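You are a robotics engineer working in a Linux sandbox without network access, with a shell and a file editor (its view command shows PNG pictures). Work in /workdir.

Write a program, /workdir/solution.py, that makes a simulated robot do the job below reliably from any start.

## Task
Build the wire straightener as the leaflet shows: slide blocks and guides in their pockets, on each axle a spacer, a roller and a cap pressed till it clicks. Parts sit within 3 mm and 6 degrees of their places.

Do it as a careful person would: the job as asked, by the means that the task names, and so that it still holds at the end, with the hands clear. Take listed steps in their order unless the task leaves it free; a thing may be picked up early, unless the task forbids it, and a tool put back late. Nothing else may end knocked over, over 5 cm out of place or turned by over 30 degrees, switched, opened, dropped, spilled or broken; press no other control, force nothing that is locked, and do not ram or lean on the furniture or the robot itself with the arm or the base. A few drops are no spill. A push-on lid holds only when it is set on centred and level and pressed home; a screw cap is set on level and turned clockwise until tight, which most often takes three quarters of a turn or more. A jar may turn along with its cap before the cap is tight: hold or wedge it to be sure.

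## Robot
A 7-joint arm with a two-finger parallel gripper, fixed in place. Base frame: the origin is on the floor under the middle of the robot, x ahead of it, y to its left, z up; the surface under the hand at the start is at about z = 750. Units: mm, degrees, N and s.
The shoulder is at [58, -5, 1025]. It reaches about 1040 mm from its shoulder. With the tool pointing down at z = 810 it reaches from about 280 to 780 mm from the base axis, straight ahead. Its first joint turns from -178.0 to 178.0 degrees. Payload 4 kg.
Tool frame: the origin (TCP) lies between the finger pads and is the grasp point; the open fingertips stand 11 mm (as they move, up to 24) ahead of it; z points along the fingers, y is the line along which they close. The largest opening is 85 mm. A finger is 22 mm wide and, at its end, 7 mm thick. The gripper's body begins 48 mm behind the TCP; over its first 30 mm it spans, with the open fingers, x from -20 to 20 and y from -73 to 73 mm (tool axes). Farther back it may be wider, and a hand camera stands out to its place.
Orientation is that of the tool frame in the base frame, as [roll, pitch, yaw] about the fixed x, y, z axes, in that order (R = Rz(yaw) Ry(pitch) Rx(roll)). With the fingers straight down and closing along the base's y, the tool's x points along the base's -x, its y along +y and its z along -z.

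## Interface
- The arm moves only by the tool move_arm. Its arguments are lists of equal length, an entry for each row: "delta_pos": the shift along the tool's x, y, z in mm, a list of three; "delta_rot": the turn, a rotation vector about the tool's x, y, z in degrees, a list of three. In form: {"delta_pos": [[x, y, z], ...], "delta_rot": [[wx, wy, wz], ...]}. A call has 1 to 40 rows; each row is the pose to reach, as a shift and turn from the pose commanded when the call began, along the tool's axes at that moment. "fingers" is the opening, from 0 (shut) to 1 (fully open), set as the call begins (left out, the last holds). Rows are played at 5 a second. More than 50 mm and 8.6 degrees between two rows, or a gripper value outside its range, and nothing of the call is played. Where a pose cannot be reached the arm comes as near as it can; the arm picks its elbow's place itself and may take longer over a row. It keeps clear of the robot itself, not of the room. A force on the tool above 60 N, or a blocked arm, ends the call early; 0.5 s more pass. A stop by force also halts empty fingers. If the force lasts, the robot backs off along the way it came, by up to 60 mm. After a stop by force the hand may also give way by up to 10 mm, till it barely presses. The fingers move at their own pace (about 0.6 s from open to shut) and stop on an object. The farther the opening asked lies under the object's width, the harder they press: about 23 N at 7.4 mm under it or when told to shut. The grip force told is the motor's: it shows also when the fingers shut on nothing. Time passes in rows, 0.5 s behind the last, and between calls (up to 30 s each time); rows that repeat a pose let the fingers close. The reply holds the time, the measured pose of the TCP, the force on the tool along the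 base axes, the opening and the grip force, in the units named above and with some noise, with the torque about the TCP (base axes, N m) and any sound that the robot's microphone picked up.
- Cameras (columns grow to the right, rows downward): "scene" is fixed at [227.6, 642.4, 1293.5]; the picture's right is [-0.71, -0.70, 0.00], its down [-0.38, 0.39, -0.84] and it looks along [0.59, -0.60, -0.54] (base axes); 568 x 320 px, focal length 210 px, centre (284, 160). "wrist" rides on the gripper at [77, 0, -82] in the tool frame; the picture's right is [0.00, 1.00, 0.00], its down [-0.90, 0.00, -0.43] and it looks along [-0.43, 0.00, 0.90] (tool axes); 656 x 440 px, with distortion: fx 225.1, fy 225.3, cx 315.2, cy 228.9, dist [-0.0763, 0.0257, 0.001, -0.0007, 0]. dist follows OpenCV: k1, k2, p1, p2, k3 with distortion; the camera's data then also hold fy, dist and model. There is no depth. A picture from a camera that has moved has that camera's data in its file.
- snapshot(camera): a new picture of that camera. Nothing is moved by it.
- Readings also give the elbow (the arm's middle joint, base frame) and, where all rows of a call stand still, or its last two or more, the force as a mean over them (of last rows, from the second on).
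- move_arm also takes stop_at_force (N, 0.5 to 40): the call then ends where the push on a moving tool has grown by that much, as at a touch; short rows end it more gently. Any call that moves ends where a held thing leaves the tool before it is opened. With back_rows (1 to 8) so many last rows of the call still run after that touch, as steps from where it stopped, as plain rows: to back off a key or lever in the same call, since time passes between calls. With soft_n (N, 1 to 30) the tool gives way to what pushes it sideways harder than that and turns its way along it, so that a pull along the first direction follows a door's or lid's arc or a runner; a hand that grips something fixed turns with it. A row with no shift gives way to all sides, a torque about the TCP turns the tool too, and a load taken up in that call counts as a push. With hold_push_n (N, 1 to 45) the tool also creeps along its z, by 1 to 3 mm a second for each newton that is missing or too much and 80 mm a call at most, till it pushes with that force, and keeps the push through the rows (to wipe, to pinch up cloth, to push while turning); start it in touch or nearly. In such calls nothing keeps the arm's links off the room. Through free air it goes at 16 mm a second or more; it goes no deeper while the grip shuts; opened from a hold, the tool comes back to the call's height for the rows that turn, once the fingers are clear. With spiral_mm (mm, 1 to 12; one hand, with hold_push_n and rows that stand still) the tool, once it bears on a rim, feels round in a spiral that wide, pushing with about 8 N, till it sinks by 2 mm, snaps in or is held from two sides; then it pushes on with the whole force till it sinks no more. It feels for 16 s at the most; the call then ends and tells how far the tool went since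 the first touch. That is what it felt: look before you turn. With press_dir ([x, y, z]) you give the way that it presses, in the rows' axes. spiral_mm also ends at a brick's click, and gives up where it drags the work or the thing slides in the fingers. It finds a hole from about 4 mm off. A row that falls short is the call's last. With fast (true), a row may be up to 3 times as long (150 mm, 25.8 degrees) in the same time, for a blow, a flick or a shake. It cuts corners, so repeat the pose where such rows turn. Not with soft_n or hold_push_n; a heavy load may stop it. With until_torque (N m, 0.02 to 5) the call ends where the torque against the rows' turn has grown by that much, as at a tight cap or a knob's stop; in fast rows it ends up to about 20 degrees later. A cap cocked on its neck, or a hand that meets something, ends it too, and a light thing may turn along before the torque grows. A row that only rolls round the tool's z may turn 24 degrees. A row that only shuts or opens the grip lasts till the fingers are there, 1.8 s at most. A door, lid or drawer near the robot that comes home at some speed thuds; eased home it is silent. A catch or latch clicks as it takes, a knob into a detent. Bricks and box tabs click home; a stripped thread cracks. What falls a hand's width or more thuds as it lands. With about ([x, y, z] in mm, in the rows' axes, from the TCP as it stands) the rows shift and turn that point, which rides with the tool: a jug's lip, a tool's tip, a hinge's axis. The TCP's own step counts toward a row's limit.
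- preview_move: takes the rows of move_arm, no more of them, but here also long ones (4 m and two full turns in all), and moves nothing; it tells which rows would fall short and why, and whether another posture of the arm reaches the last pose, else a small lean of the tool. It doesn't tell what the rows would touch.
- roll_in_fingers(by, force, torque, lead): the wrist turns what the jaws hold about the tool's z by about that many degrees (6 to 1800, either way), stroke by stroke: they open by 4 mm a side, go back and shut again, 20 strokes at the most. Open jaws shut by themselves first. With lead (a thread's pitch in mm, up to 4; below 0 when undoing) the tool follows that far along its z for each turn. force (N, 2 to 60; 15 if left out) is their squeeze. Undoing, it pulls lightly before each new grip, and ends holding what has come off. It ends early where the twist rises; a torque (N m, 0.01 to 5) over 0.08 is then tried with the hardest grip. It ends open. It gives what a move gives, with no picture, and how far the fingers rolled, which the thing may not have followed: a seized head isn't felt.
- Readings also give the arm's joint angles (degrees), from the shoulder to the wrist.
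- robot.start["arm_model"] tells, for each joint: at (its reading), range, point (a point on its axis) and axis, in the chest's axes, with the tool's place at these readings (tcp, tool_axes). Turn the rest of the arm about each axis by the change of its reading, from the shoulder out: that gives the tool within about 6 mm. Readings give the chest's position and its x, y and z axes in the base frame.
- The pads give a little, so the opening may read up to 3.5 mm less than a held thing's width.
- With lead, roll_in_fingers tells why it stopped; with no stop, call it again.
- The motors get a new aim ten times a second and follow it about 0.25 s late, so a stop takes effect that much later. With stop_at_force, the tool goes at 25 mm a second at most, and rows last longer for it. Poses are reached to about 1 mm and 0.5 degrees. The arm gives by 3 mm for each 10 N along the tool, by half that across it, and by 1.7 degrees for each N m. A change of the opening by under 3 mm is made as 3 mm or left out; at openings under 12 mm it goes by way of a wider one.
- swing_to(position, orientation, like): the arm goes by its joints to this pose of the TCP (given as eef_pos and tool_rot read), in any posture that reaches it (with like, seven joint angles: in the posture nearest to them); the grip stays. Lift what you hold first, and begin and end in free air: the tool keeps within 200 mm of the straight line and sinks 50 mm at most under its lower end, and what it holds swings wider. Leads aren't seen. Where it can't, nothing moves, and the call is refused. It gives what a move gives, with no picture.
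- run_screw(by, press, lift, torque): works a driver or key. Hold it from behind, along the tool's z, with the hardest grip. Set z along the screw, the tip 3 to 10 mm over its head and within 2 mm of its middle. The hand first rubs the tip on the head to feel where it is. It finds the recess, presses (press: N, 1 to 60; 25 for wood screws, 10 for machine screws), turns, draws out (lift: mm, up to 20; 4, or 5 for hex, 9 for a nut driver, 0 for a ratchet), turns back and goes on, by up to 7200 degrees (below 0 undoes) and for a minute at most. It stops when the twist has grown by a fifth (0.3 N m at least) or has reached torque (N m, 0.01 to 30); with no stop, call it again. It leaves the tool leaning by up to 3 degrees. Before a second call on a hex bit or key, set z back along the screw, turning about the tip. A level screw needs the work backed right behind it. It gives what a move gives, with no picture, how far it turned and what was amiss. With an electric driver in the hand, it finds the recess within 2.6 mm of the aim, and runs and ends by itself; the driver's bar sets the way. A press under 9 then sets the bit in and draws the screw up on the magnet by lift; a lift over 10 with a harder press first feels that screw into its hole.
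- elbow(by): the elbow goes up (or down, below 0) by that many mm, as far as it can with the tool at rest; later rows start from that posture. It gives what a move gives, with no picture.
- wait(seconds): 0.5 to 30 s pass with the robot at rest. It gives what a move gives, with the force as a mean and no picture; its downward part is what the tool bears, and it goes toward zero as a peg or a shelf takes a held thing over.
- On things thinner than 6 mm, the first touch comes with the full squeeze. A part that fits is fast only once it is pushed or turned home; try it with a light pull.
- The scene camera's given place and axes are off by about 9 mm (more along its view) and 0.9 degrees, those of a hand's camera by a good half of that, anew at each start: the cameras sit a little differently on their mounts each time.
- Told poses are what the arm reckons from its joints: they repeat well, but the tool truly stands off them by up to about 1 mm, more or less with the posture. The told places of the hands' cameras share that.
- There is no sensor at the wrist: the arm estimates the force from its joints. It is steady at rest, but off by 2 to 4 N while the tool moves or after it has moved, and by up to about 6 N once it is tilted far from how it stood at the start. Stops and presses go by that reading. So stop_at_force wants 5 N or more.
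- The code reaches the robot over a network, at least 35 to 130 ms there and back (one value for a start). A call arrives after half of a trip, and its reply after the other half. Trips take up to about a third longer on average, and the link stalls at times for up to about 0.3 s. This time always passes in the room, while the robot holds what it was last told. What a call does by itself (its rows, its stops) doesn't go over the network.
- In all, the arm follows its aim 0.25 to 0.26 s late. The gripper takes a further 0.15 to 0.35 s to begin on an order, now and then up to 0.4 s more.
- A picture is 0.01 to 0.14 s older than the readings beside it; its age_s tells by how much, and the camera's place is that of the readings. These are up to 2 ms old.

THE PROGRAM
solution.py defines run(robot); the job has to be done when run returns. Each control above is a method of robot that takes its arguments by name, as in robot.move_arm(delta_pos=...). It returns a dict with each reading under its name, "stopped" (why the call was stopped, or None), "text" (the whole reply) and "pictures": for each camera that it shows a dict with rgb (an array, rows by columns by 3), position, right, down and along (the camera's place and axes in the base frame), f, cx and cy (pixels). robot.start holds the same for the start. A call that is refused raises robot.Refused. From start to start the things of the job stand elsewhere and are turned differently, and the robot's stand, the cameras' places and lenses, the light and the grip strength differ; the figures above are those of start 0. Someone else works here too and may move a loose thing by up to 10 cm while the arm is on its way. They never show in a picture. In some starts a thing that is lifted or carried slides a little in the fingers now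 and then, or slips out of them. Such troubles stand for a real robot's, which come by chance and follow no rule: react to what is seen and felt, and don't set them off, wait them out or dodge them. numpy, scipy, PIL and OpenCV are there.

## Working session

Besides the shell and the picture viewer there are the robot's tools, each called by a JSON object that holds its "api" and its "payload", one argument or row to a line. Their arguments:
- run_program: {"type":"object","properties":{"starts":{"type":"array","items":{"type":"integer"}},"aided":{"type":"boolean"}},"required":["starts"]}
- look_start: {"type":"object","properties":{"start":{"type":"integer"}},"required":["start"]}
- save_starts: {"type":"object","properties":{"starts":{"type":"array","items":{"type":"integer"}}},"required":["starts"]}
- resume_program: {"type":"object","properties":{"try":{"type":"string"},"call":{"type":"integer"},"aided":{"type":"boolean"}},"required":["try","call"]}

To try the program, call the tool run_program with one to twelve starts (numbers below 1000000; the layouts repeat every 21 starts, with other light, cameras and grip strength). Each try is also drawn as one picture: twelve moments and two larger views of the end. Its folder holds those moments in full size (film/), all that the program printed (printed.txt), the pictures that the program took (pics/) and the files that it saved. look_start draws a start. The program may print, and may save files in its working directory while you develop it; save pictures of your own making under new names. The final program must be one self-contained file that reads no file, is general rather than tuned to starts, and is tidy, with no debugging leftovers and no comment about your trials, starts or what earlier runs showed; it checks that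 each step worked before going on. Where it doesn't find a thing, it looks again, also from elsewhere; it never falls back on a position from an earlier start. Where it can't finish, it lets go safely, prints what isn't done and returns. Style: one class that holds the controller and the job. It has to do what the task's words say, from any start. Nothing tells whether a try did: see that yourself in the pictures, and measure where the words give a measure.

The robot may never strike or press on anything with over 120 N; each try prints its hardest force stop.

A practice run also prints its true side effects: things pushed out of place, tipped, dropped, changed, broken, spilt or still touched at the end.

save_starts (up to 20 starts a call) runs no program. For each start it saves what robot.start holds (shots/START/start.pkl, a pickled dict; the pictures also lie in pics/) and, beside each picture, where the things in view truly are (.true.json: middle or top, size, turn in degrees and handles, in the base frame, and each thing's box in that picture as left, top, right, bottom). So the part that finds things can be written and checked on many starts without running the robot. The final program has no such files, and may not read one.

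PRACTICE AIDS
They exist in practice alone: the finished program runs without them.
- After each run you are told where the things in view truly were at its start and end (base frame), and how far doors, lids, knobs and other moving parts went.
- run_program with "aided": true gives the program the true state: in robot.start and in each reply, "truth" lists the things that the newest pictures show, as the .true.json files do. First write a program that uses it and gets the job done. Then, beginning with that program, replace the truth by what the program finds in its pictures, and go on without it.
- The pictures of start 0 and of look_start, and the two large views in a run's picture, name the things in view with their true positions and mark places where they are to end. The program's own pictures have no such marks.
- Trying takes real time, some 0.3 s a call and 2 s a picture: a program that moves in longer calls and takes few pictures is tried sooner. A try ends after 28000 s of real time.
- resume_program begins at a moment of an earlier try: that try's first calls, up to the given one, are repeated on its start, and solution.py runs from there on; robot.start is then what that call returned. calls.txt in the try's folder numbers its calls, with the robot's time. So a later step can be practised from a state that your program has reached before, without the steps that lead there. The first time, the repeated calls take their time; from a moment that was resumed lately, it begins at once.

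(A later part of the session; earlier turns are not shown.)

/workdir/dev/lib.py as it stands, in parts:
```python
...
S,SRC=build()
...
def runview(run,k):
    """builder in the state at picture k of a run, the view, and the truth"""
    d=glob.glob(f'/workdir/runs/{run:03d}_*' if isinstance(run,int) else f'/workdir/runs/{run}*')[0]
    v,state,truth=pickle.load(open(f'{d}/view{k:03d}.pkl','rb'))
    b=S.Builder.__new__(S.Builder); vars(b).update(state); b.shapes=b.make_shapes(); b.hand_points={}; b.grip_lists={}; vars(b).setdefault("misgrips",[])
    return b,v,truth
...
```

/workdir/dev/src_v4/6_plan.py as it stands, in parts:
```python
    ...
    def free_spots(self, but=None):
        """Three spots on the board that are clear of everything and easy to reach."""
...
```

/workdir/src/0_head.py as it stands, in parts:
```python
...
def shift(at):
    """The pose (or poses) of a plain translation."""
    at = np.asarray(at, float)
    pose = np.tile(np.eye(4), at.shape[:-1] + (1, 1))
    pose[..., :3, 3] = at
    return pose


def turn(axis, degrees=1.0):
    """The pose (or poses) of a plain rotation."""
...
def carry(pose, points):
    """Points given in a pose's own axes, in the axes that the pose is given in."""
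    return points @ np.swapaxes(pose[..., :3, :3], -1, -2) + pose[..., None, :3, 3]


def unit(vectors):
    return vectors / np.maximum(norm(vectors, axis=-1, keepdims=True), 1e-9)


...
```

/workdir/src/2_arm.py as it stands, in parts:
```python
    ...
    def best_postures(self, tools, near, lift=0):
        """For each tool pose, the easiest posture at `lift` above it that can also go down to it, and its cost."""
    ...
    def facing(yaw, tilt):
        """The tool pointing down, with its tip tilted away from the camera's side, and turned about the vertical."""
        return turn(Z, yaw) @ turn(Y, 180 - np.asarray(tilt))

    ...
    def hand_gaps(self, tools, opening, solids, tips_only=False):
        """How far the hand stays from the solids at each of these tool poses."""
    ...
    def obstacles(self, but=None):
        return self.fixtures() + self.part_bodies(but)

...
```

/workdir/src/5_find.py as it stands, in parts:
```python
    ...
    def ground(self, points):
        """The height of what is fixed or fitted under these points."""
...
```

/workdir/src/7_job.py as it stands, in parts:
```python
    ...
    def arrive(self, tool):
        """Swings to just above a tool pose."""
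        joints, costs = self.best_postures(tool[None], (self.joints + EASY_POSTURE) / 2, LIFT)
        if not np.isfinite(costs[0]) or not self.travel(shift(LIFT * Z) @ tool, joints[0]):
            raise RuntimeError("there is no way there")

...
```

```bash
cd /workdir/dev; export OMP_NUM_THREADS=1 OPENBLAS_NUM_THREADS=1; cat > t_stuck.py <<'E'
from lib import *
b,v,t=runview('031_start2133',46)
print(b.tool,b.joints,b.opening)
b.opening=17.7
sol=b.obstacles()
for h in (0,30,65):
    T=S.shift(h*S.Z)@b.tool
    print('h',h,'gaps',[b.hand_gaps(T[None],b.opening,[f])[0].round(1) for f in b.furniture], b.hand_gaps(T[None],b.opening,sol)[0].round(1))
    inward=S.unit((b.shoulder-T[:3,3])*[1,1,0])
    for yaw in (-60,-30,0,30):
        d=S.turn(S.Z,yaw)[:3,:3]@inward
        line=S.shift(np.outer(np.linspace(0,1,12),120*d+80*S.Z))@T
        print('  ',yaw,d,b.hand_gaps(line,b.opening,sol).round(1))
E
python t_stuck.py; grep -l "no way there" ../runs/0[123]*/log.txt | head -30; grep -c "no way there" ../runs/03[245]*/printed.txt | grep -v ":0"
```

```text
[[  0.94  -0.02   0.34 801.5 ]
 [ -0.02  -1.    -0.   107.1 ]
 [  0.34  -0.    -0.94 835.1 ]
 [  0.     0.     0.     1.  ]] [  9.9  57.7   0.9  55.5   3.6  47.2 -12.9] 31.6
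h 0 gaps [np.float64(11.4), np.float64(14.1), np.float64(20.0)] 11.4
   -60 [-0.62  0.79  0.  ] [11.4 20.  20.  20.  20.  20.  20.  20.  20.  20.  20.  20. ]
   -30 [-0.93  0.37  0.  ] [11.4 15.5 19.5 17.5 15.3 20.  20.  20.  20.  20.  20.  20. ]
   0 [-0.99 -0.14  0.  ] [11.4  9.9  8.3  6.8 10.3 20.  20.  20.  20.  20.  20.  20. ]
   30 [-0.79 -0.62  0.  ] [11.4  4.7 -2.1 -8.6 -0.3  8.1 16.4 20.  20.  20.  20.  20. ]
h 30 gaps [np.float64(11.4), np.float64(20.0), np.float64(20.0)] 11.4
   -60 [-0.62  0.79  0.  ] [11.4 20.  20.  20.  20.  20.  20.  20.  20.  20.  20.  20. ]
   -30 [-0.93  0.37  0.  ] [11.4 15.5 19.5 20.  20.  20.  20.  20.  20.  20.  20.  20. ]
   0 [-0.99 -0.14  0.  ] [11.4  9.9  8.3  6.8 10.3 20.  20.  20.  20.  20.  20.  20. ]
   30 [-0.79 -0.62  0.  ] [11.4  4.7 -2.1 -8.6 -0.3  8.1 16.4 20.  20.  20.  20.  20. ]
h 65 gaps [np.float64(11.4), np.float64(20.0), np.float64(20.0)] 11.4
   -60 [-0.62  0.79  0.  ] [11.4 20.  20.  20.  20.  20.  20.  20.  20.  20.  20.  20. ]
   -30 [-0.93  0.37  0.  ] [11.4 15.5 19.5 20.  20.  20.  20.  20.  20.  20.  20.  20. ]
   0 [-0.99 -0.14  0.  ] [11.4  9.9  8.3  6.8 10.2 20.  20.  20.  20.  20.  20.  20. ]
   30 [-0.79 -0.62  0.  ] [11.4  4.7 -2.1 -8.6 -0.3  8.1 16.4 20.  20.  20.  20.  20. ]
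../runs/011_start2/log.txt
../runs/017_start139/log.txt
../runs/019_start123/log.txt
../runs/023_start173/log.txt
../runs/023_start180/log.txt
../runs/030_start2133/log.txt
../runs/031_start2133/log.txt
../runs/032_start7003/printed.txt:1
../runs/035_start7026/printed.txt:45
```

```bash
cd /workdir/dev; export OMP_NUM_THREADS=1 OPENBLAS_NUM_THREADS=1; rm -rf src_v5; cp -r ../src src_v5; cat > t_route.py <<'E'
from lib import *
import time
rng=np.random.default_rng(int(sys.argv[1])); N=int(sys.argv[2])
runs=['031_start2133','031_start185','031_start2165','033_start7001','024_start175','023_start180']
res=[]
for run in runs:
    b,v,t=runview(run,30); vars(b).pop('depth',None); b.random=np.random.default_rng(0)
    for s in b.slots: s.clicked=False
    b.held=None; sol=b.obstacles(); used=[]
    def go(pose,joints,b=b): b.tool,b.joints=pose,joints; used.append(1); return True
    b.swing=go; b.glide=lambda p,j: go(p,j)
    n=0
    while n<N:
        zone=rng.integers(3)
        at=[[rng.uniform(130,215),rng.uniform(-420,0)],[rng.uniform(130,215),rng.uniform(-100,450)],[rng.uniform(-200,200),rng.uniform(330,420)]][zone]
        p=S.carry(b.board,np.array([[*at,6]]))[0]; p[2]=b.ground(p[None])[0]+26
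        tool=S.shift(p)@b.facing(rng.uniform(0,360),0)@S.turn(S.Y,rng.uniform(-45,45))
        way=S.shift(np.outer([0,10,25,S.LIFT],S.Z))@tool
        b.opening=32.
        if b.hand_gaps(way,32,sol).min()<0.9 or b.hand_gaps(way,32,b.furniture).min()>15: continue
        j,c=b.best_postures(tool[None],S.EASY_POSTURE,S.LIFT)
        if not c[0]<2.5: continue
        spot=b.free_spots()[rng.integers(3)]
        other=S.shift(spot+24*S.Z)@b.facing(rng.uniform(0,360),0)@S.turn(S.Y,rng.uniform(-30,30))
        j2,c2=b.best_postures(other[None],S.EASY_POSTURE,S.LIFT)
        if not c2[0]<1.5 or b.hand_gaps(other[None],32,sol)[0]<1: continue
        n+=1; r=[]
        for a,ja,g in ((tool,j[0],other),(other,j2[0],tool)):
            b.tool,b.joints=S.shift(S.LIFT*S.Z)@a,ja; used.clear(); t0=time.time()
            try: b.arrive(g); ok=1
            except RuntimeError: ok=0
            r+=[ok,len(used),time.time()-t0]
        res.append([zone]+r)
        if not (r[0] and r[3]) and len(sys.argv)>3: print(run,zone,r[0],r[3],np.round(at),tool[:3,2],tool[:3,0],b.hand_gaps(way,32,b.furniture))
R=np.array(res)
for z in range(3):
    m=R[R[:,0]==z]; print('zone',z,len(m),'out ok %.3f legs %.1f t %.2f | in ok %.3f legs %.1f t %.2f'%tuple(m[:,1:].mean(0)),'max t %.1f'%m[:,[3,6]].max())
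E
time python t_route.py 0 60
```

```text
Still running in the background as job /tmp/bash_jobs.1000/e534a0416170 (pid 11278).
```

```bash
cd /workdir; cat /tmp/bash_jobs.1000/e534a0416170/stdout | tail -30; cat /tmp/bash_jobs.1000/e534a0416170/rc; ps aux | grep python | head; wc -l src/*
```

```text
agent    11445  0.0  0.0   4320  2684 ?        S    07:12   0:00 grep python
  125 src/0_head.py
   30 src/1_init.py
  264 src/2_arm.py
  180 src/3_camera.py
  147 src/4_shapes.py
  281 src/5_find.py
  145 src/6_plan.py
  329 src/7_job.py
 1501 totalcat: /tmp/bash_jobs.1000/e534a0416170/rc: No such file or directory
```

```bash
cd /workdir; cat src/0_head.py src/2_arm.py
```

```text
"""Builds the wire straightener: slide blocks, spacers, rollers, caps and guides, in the leaflet's order.

The hand camera is first calibrated on the markings of the kit board. The board, the bed and the parts are then found
by fitting their shapes to its pictures. Parts that are tipped over or hard to reach are stood up on a free spot first.
Poses are 4 x 4 matrices in the base frame; units are mm, degrees and N.
"""
from itertools import product, takewhile
from types import SimpleNamespace

import cv2
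import numpy as np
from scipy.optimize import least_squares
from scipy.spatial import ConvexHull
from scipy.spatial.transform import Rotation

X, Y, Z = np.eye(3)
inv, norm = np.linalg.inv, np.linalg.norm

MOST_MISSES, MOST_TRIES, MOST_PRESSES, MOST_SETBACKS = 5, 12, 2, 45  # in a grip, for a slot, for a cap, in all

# The arm and the hand.
UPPER_ARM, FOREARM, HAND = 420.8, 314.4, 309.5
SHOULDER_OFFSET, ELBOW_OFFSET = 11.8, 12.8
JOINT_LOW = np.array([-165, -118, -165, 18, -100, 8, -165])
JOINT_HIGH = np.array([165, 118, 165, 138, 100, 110, 165])
EASY_POSTURE = np.array([15, 55, 0, 60, 0, 50, 0])
SWIVELS = np.array([0, -15, 15, -30, 30, -45, 45])
FULL_OPENING = 85.0
PAD_HALF_WIDTH = 11
LIFT = 45  # how far over a grip the hand arrives and leaves
CLEAR_HEIGHT = 150  # of the tool over the table, clear of the kit
FINGER_REACH = ([0, 17, 34, 51, 68, 85], [23.9, 24.1, 23.1, 20.6, 16.6, 10.7])  # opening, tips ahead of the TCP

# The kit. A part's origin is the middle of its body and its z is its axis; the bed's origin is under its middle.
BOARD_SIZE = (350, 660, 12)
BED_SIZE = (90, 260, 14)
AXLE_RADIUS, AXLE_TOP, BOSS_TOP, POCKET_RIM = 4, 63, 32, 22
FIXED_AXLES = [(14, 66), (14, 0), (14, -66)]
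BLOCK_POCKETS = [(-14, 33), (-14, -33)]
GUIDE_POCKETS = [(0, 112), (0, -112)]
CARTON_SIZE = (220, 240, 110)
SURVEY_ROW = (-350, -180, 0, 170, 320)  # where the camera looks, along the board
FREE_BEHIND = 35  # behind the board, up to the shelf and the leaflet
MAT = np.array([0.323, 0.368, 0.309])  # the bench mat's shares of red, green and blue in white light
GLARE = (240, 250)  # the pixel values at which a channel runs out of range
RING_RADII = (6.8, 10.2)  # the dark seal in a roller's face
EYELET_HEIGHT = 11.5  # above a guide's middle
# seat: height in the bed; entry: depth of its way in; rights: a tilt from which it still settles upright
KINDS = {
    "block": SimpleNamespace(size=(32, 26, 18), round=False, bevel=0.5, colour="blue", seat=23, entry=8, rights=20),
    "spacer": SimpleNamespace(size=(18, 18, 10), round=True, bevel=0.8, colour="yellow", seat=37, entry=31, rights=30),
    "roller": SimpleNamespace(size=(32, 32, 12), round=True, bevel=0.5, colour="dark", seat=48, entry=21, rights=35),
    "cap": SimpleNamespace(size=(16, 16, 13), round=True, bevel=1.0, colour="red", seat=60.5, entry=9, rights=24),
    "guide": SimpleNamespace(size=(22, 16, 45), round=False, bevel=0.5, colour="yellow", seat=36.5, entry=8, rights=0),
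}


def shift(at):
    """The pose (or poses) of a plain translation."""
    at = np.asarray(at, float)
    pose = np.tile(np.eye(4), at.shape[:-1] + (1, 1))
    pose[..., :3, 3] = at
    return pose


def turn(axis, degrees=1.0):
    """The pose (or poses) of a plain rotation."""
    vector = np.asarray(degrees, float)[..., None] * axis
    pose = shift(0 * vector)
    pose[..., :3, :3] = Rotation.from_rotvec(vector.reshape(-1, 3), degrees=True).as_matrix().reshape(
        vector.shape + (3,))
    return pose


def carry(pose, points):
    """Points given in a pose's own axes, in the axes that the pose is given in."""
    return points @ np.swapaxes(pose[..., :3, :3], -1, -2) + pose[..., None, :3, 3]


def unit(vectors):
    return vectors / np.maximum(norm(vectors, axis=-1, keepdims=True), 1e-9)


def angle(a, b):
    return np.degrees(np.arccos(np.clip(np.sum(unit(a) * unit(b), -1), -1, 1)))


def grid(*axes):
    """Every combination of the values, a row each."""
    return np.stack(np.meshgrid(*axes, indexing="ij"), -1).reshape(-1, len(axes)).astype(float)


def circle(radius, z, count=24):
    turns = np.arange(count) * 2 * np.pi / count
    return np.c_[radius * np.cos(turns), radius * np.sin(turns), np.full(count, z)]


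def ramp(values, zero, one):
    return np.clip((values - zero) / (one - zero), 0, 1)


def leeway(axis, along, across):
    """The weights that let a vector stray this far along an axis and across it."""
    share = np.outer(unit(axis), unit(axis))
    return share / along ** 2 + (np.eye(3) - share) / across ** 2


def solid(pose, size, cylinder=False):
    return SimpleNamespace(pose=pose, half=np.asarray(size, float) / 2, cylinder=cylinder)


def span(pose, x, y, z):
    """The box that fills these ranges of a pose's axes."""
    return solid(pose @ shift(np.mean([x, y, z], 1)), np.ptp([x, y, z], axis=1))


# How far a fitted shape may shift (mm) and turn (degrees) from its first guess.
RESTING = leeway(Z, 0.5, 20), leeway(Z, 40, 0.3)
NEARBY = leeway(Z, 0.5, 3), leeway(Z, 3, 0.3)
LEANING = leeway(Z, 0.4, 20), leeway(Z, 40, 40)
FREE = leeway(Z, 20, 20), leeway(Z, 40, 40)
# Where a part is aimed, from its slot as seen, after each further miss.
AIM_OFFSETS = np.vstack([0 * Z, 0 * Z, circle(1.4, 0, 6)[[0, 3, 1, 4, 2, 5]], 0 * Z, circle(2.8, 0, 8)])


    # ---------------------------------------------------------------- the arm

    def note(self, reply):
        """Takes over the readings of a reply."""
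        self.tool = shift(reply["eef_pos"])
        self.tool[:3, :3] = Rotation.from_euler("xyz", reply["tool_rot"], degrees=True).as_matrix()
        self.joints = np.array(reply["joint angles"], float)
        self.opening = reply["grip_width"]
        if self.target and any(sound in str(reply.get("heard")) for sound in ("snap", "click")):
            self.target.clicked = True
        return reply

    def move(self, goal, step=35.0, rest=1, **options):
        """Moves the tool straight to a pose; tells whether it got there without a stop."""
        delta = inv(self.tool) @ goal
        way, twist = delta[:3, 3], Rotation.from_matrix(delta[:3, :3]).as_rotvec(degrees=True)
        rows = min(int(max(norm(way) / step, norm(twist) / 6)) + 1, 40 - rest)
        share = np.minimum(np.arange(1, rows + rest + 1) / rows, 1)[:, None]
        reply = self.robot.move_arm(delta_pos=(share * way).tolist(), delta_rot=(share * twist).tolist(), **options)
        stopped = self.note(reply)["stopped"]
        self.lag = 0.0 if stopped else self.lag + self.tool[2, 3] - goal[2, 3]
        return not stopped

    def settle(self, goal, **options):
        """Moves to a pose and takes out what the joints' friction leaves over."""
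        for slack in (0.6, 0.8, 1.0):
            if not self.move(goal, **options):
                return False
            if norm(self.tool[:2, 3] - goal[:2, 3]) < slack and abs(self.tool[2, 3] - goal[2, 3]) < slack:
                break
        return True

    def fingers(self, opening):
        still = [[0.0, 0.0, 0.0]] * 4
        self.note(self.robot.move_arm(delta_pos=still, delta_rot=still,
                                      fingers=float(np.clip(opening / FULL_OPENING, 0, 1))))

    def postures(self, tools):
        """Joint angles (pose, posture, joint) for tool poses, and each posture's strain (inf if out of range)."""
        wrist = (tools[:, :3, 3] - HAND * tools[:, :3, 2] - self.shoulder)[:, None]
        far, out = norm(wrist, axis=-1, keepdims=True), unit(wrist)
        up = unit(Z - out[..., 2:] * out)
        along = np.minimum((UPPER_ARM ** 2 - FOREARM ** 2 + far ** 2) / (2 * far), UPPER_ARM)
        swivel = np.radians(SWIVELS)[:, None]
        elbow = along * out + np.sqrt(UPPER_ARM ** 2 - along ** 2) * (
            np.cos(swivel) * up + np.sin(swivel) * np.cross(up, out))

        def aim(vector):
            return np.degrees(np.arctan2(vector[..., 1], vector[..., 0])), angle(vector, Z)

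        q1, q2 = aim(elbow)
        link = (turn(Z, q1) @ turn(Y, q2))[..., :3, :3]
        q3, q4 = aim(np.einsum("nkij,nki->nkj", link, wrist - elbow))
        link = link @ (turn(Z, q3) @ turn(Y, q4))[..., :3, :3]
        hand = np.swapaxes(link, -1, -2) @ tools[:, None, :3, :3]
        q5, q6 = aim(hand[..., :, 2])
        q7 = np.degrees(np.arctan2(hand[..., 2, 1], hand[..., 2, 0]))
        joints = np.stack([q1, q2, -q3, q4, -q5, q6, q7], -1)
        room = np.minimum(joints - JOINT_LOW, JOINT_HIGH - joints)
        strain = np.sum(np.maximum(1 - room / 14, 0) ** 2, -1) + 0.5 * (SWIVELS / 45) ** 2 + 0.3 * (q5 / 90) ** 2
        return joints, np.where(room.min(-1) > 0, strain, np.inf)

    def best_postures(self, tools, near, lift=0):
        """For each tool pose, the easiest posture at `lift` above it that can also go down to it, and its cost."""
        joints, strain = self.postures(shift(lift * Z) @ tools)
        if lift:
            low, low_strain = self.postures(tools)
            strain = np.where(abs(low - joints).max(-1) < 45, np.maximum(strain, low_strain), np.inf)
        cost = strain + abs(joints - near).max(-1) / 200
        rows, best = np.arange(len(tools)), cost.argmin(1)
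        return joints[rows, best], cost[rows, best]

    def forward(self, joints):
        """The tool poses at these joint angles."""
        q = joints.T
        return (shift(self.shoulder) @ turn(Z, q[0]) @ turn(Y, q[1]) @ shift([0, -SHOULDER_OFFSET, UPPER_ARM])
                @ turn(Z, -q[2]) @ turn(Y, q[3]) @ shift([0, ELBOW_OFFSET, FOREARM]) @ turn(Z, -q[4])
                @ turn(Y, q[5]) @ turn(Z, 180 - q[6]) @ shift(HAND * Z))

    def clearance(self, tools, solids):
        """How far the hand and its load stay from the solids at each of these tool poses."""
        gaps = self.hand_gaps(tools, self.opening, solids)
        if self.held:
            gaps = np.minimum(gaps, self.gaps(carry(tools @ self.held.grip, self.corners(self.held.kind)), solids))
        return gaps

    def passage(self, start, end, solids):
        """The motion, if any, between two (pose, joints) stations whose way is clear, or no tighter than its ends."""
        turns = abs(end[1] - start[1])
        share = np.linspace(0, 1, 8 + int(turns[:4].max() + turns.max() / 6))[:, None]
        line = start[0][:3, 3] + share * (end[0][:3, 3] - start[0][:3, 3])
        arc = self.forward(start[1] + share * (end[1] - start[1]))
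        arc[:, :3, 3] += (1 - share) * (line[0] - arc[0, :3, 3]) + share * (line[-1] - arc[-1, :3, 3])
        ways = [(self.swing, arc, 0.1)]
        if np.allclose(start[0][:3, :3], end[0][:3, :3]) and turns.max() < 45:
            ways.append((self.glide, shift(line - line[0]) @ start[0], 0.0))
        for motion, tools, stray in ways:
            gaps = self.clearance(tools, solids)
            wanted = np.min([gaps[k] - 1 + stray * norm(tools[:, :3, 3] - line[k], axis=1) for k in (0, -1)], 0)
            if ((gaps > np.minimum(wanted, 12)).all() and norm(tools[:, :3, 3] - line, axis=1).max() < 160
                    and tools[:, 2, 3].min() > line[:, 2].min() - 35):
                return motion
        return None

    def travel(self, goal, joints):
        """Goes to a pose in the given posture, by way of higher and nearer stations where the direct way is barred.

        Tells whether there was a way.
        """
        def raised(pose, near, by):
            inward = unit((self.shoulder - pose[:3, 3]) * [1, 1, 0])
            poses = shift(by * Z + np.outer([0, 0.5, 1, 1.5], by * inward)) @ pose
            found, costs = self.best_postures(poses, near)
            costs[self.clearance(poses, solids) < 15] = np.inf
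            best = np.argmin(costs + ([0, 0.1, 0.2, 0.3] if by < 50 else [0.3, 0.15, 0, 0.1]))
            return [(poses[best], found[best])] if np.isfinite(costs[best]) else []

        def routes():
            start, end = (self.tool, self.joints), (goal, joints)
            yield [start, end]
            halfway = (start[1] + end[1]) / 2
            for by in (20, 45, 80, 130, 180):
                first, last = raised(*start, by), raised(*end, by)
                middle = raised(self.forward(halfway[None])[0], halfway, by)
                for stations in (first, last, middle, first + last, first + middle + last):
                    if stations:
                        yield [start, *stations, end]

        solids = self.obstacles()
        for route in routes():
            motions = list(takewhile(bool, (self.passage(a, b, solids) for a, b in zip(route, route[1:]))))
            if len(motions) == len(route) - 1 and motions[0](*route[1]):
                return all(motion(*station) for motion, station in zip(motions[1:], route[2:]))
        return False

    def glide(self, pose, _joints):
        """Goes in a straight line to a pose near by."""
        if not self.move(pose, step=12, stop_at_force=12):
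            raise RuntimeError("the hand was stopped on its way")
        return True

    def swing(self, pose, joints):
        """Goes by the joints to a pose; tells whether the arm found a way."""
        turned = Rotation.from_matrix(pose[:3, :3]).as_euler("xyz", degrees=True).tolist()
        try:
            reply = self.robot.swing_to(position=pose[:3, 3].tolist(), orientation=turned, like=joints.tolist())
        except self.robot.Refused:
            return False
        self.lag = 0.0
        if self.note(reply)["stopped"]:
            raise RuntimeError(f"a swing was cut short: {reply['stopped']}")
        return True

    @staticmethod
    def facing(yaw, tilt):
        """The tool pointing down, with its tip tilted away from the camera's side, and turned about the vertical."""
        return turn(Z, yaw) @ turn(Y, 180 - np.asarray(tilt))

    # ---------------------------------------------------------------- room for the hand

    @staticmethod
    def hand_solids(opening):
        """The hand in its own axes: pads, finger links, knuckles and body, then wrist, cameras and the box opposite."""
        half, tip, own = opening / 2, np.interp(opening, *FINGER_REACH), np.eye(4)
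        boxes = []
        for x, y, z in (((-11, 11), (0, 7), (-37, 0)), ((-7.5, 7.5), (7, 13), (-26, -6)),
                        ((-9, 9), (7, 17), (-42, -26)), ((-16, 16), (1, 31), (-62, -39))):
            boxes += [span(own, x, side * (half + np.array(y)), tip + np.array(z)) for side in (-1, 1)]
        return boxes + [span(own, (-20, 20), (-73, 73), (-100, -50)), span(own, (-42, 42), (-42, 42), (-330, -78)),
                        span(own, (62, 108), (-24, 24), (-122, -68)), span(own, (35, 82), (-48, 48), (-172, -135)),
                        span(own, (-62, -42), (-20, 20), (-150, -106))]

    def hand_gaps(self, tools, opening, solids, tips_only=False):
        """How far the hand stays from the solids at each of these tool poses."""
        key = round(opening), tips_only
        if key not in self.hand_points:
            points = []
            for box in self.hand_solids(key[0])[:2 if tips_only else None]:
                pitch = 5.5 if box.half.max() < 19 and box.half.min() < 4 else 6 + box.half.max() / 6
                ticks = grid(*(np.linspace(-1, 1, int(2 * half / pitch + 1.9)) for half in box.half))
                sides = np.sum(abs(ticks) == 1, 1)
                keep = (sides > 1) & (ticks[:, 2] > 0) if tips_only else sides > 0
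                points.append(carry(box.pose, ticks[keep] * box.half))
            self.hand_points[key] = np.vstack(points)
        return self.gaps(carry(tools, self.hand_points[key]), solids)

    @staticmethod
    def gaps(clouds, solids, beyond=20.0):
        """The least distance of each point cloud from the solids (below 0 inside), as far as `beyond`."""
        points = np.ascontiguousarray(clouds.reshape(-1, 3).T)
        least = np.full(points.shape[1], float(beyond))
        low, high = points.min(1, initial=np.inf), points.max(1, initial=-np.inf)
        for body in solids:
            middle, extent = body.pose[:3, 3], abs(body.pose[:3, :3]) @ body.half + beyond
            if (low > middle + extent).any() or (high < middle - extent).any():
                continue
            near = np.flatnonzero(points[2] < middle[2] + extent[2])
            for axis in (1, 0):
                near = near[abs(points[axis, near] - middle[axis]) < extent[axis]]
            local = abs(body.pose[:3, :3].T @ (points[:, near] - middle[:, None]))
            if body.cylinder:
                local[0], local[1] = np.hypot(local[0], local[1]), 0
            over = local - body.half[:, None]
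            least[near] = np.minimum(least[near], norm(np.maximum(over, 0), axis=0) + np.minimum(over.max(0), 0))
        return least.reshape(clouds.shape[:-1]).min(-1)

    @staticmethod
    def part_solids(kind, pose):
        spec = KINDS[kind]
        solids = [solid(pose, spec.size, spec.round)]
        if kind == "block":
            across, length = 2 * AXLE_RADIUS, AXLE_TOP - BOSS_TOP
            solids.append(solid(pose @ shift((spec.size[2] + length) / 2 * Z), (across, across, length), True))
        return solids

    def corners(self, kind):
        """Points on the outside of a part, in its own axes."""
        points = self.shapes[kind].vertices
        return np.vstack([points, (AXLE_TOP - KINDS[kind].seat) * Z]) if kind == "block" else points

    def slabs(self):
        """The board and the bed's plate, as far as they have been found."""
        return [solid(pose @ shift(height * Z), size) for pose, height, size in
                ((self.board, 0, BOARD_SIZE), (self.bed, BED_SIZE[2] / 2, BED_SIZE)) if pose is not None]

    def bed_fittings(self):
        """The cleats that hold the bed, and its bosses, axles and pocket rims."""
        if self.bed is None:
            return []
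        solids = []
        for side in (-1, 1):
            solids += [span(self.bed, (46 * side, 55 * side), (-32, 32), (0, 6.5)),
                       span(self.bed, (-22, 22), (131 * side, 140 * side), (0, 6.5))]
        for x, y in FIXED_AXLES:
            solids += [solid(self.bed @ shift([x, y, top / 2]), (across, across, top), True)
                       for across, top in ((20, BOSS_TOP), (2 * AXLE_RADIUS, AXLE_TOP))]
        for kind, pockets in (("block", BLOCK_POCKETS), ("guide", GUIDE_POCKETS)):
            long, wide = np.array(KINDS[kind].size[:2]) / 2 + 4
            for pocket, side in product(pockets, (-1, 1)):
                at = self.bed @ shift([*pocket, 0])
                solids += [span(at, (side * long, side * (long - 3.5)), (-wide, wide), (0, POCKET_RIM)),
                           span(at, (-long, long), (side * wide, side * (wide - 3.5)), (0, POCKET_RIM))]
        return solids

    def fixtures(self):
        table = span(np.eye(4), (0, 1500), (-1500, 1500), (0, self.table))
        return [table] + self.furniture + self.slabs() + self.bed_fittings()

    def fitted_bodies(self, but=None):
        return [body for slot in self.slots if slot.filled and slot is not but and self.bed is not None
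                for body in self.part_solids(slot.kind, self.seat(slot))]

    def part_bodies(self, but=None):
        """The loose and the fitted parts, leaving out one loose part or one slot's part."""
        return self.fitted_bodies(but) + [body for part in self.loose if part is not but
                                          for body in self.part_solids(part.kind, part.pose)]

    def obstacles(self, but=None):
        return self.fixtures() + self.part_bodies(but)

    def seat(self, slot):
        """The pose of a part in this slot."""
        return self.bed @ shift([*slot.at, KINDS[slot.kind].seat])
```

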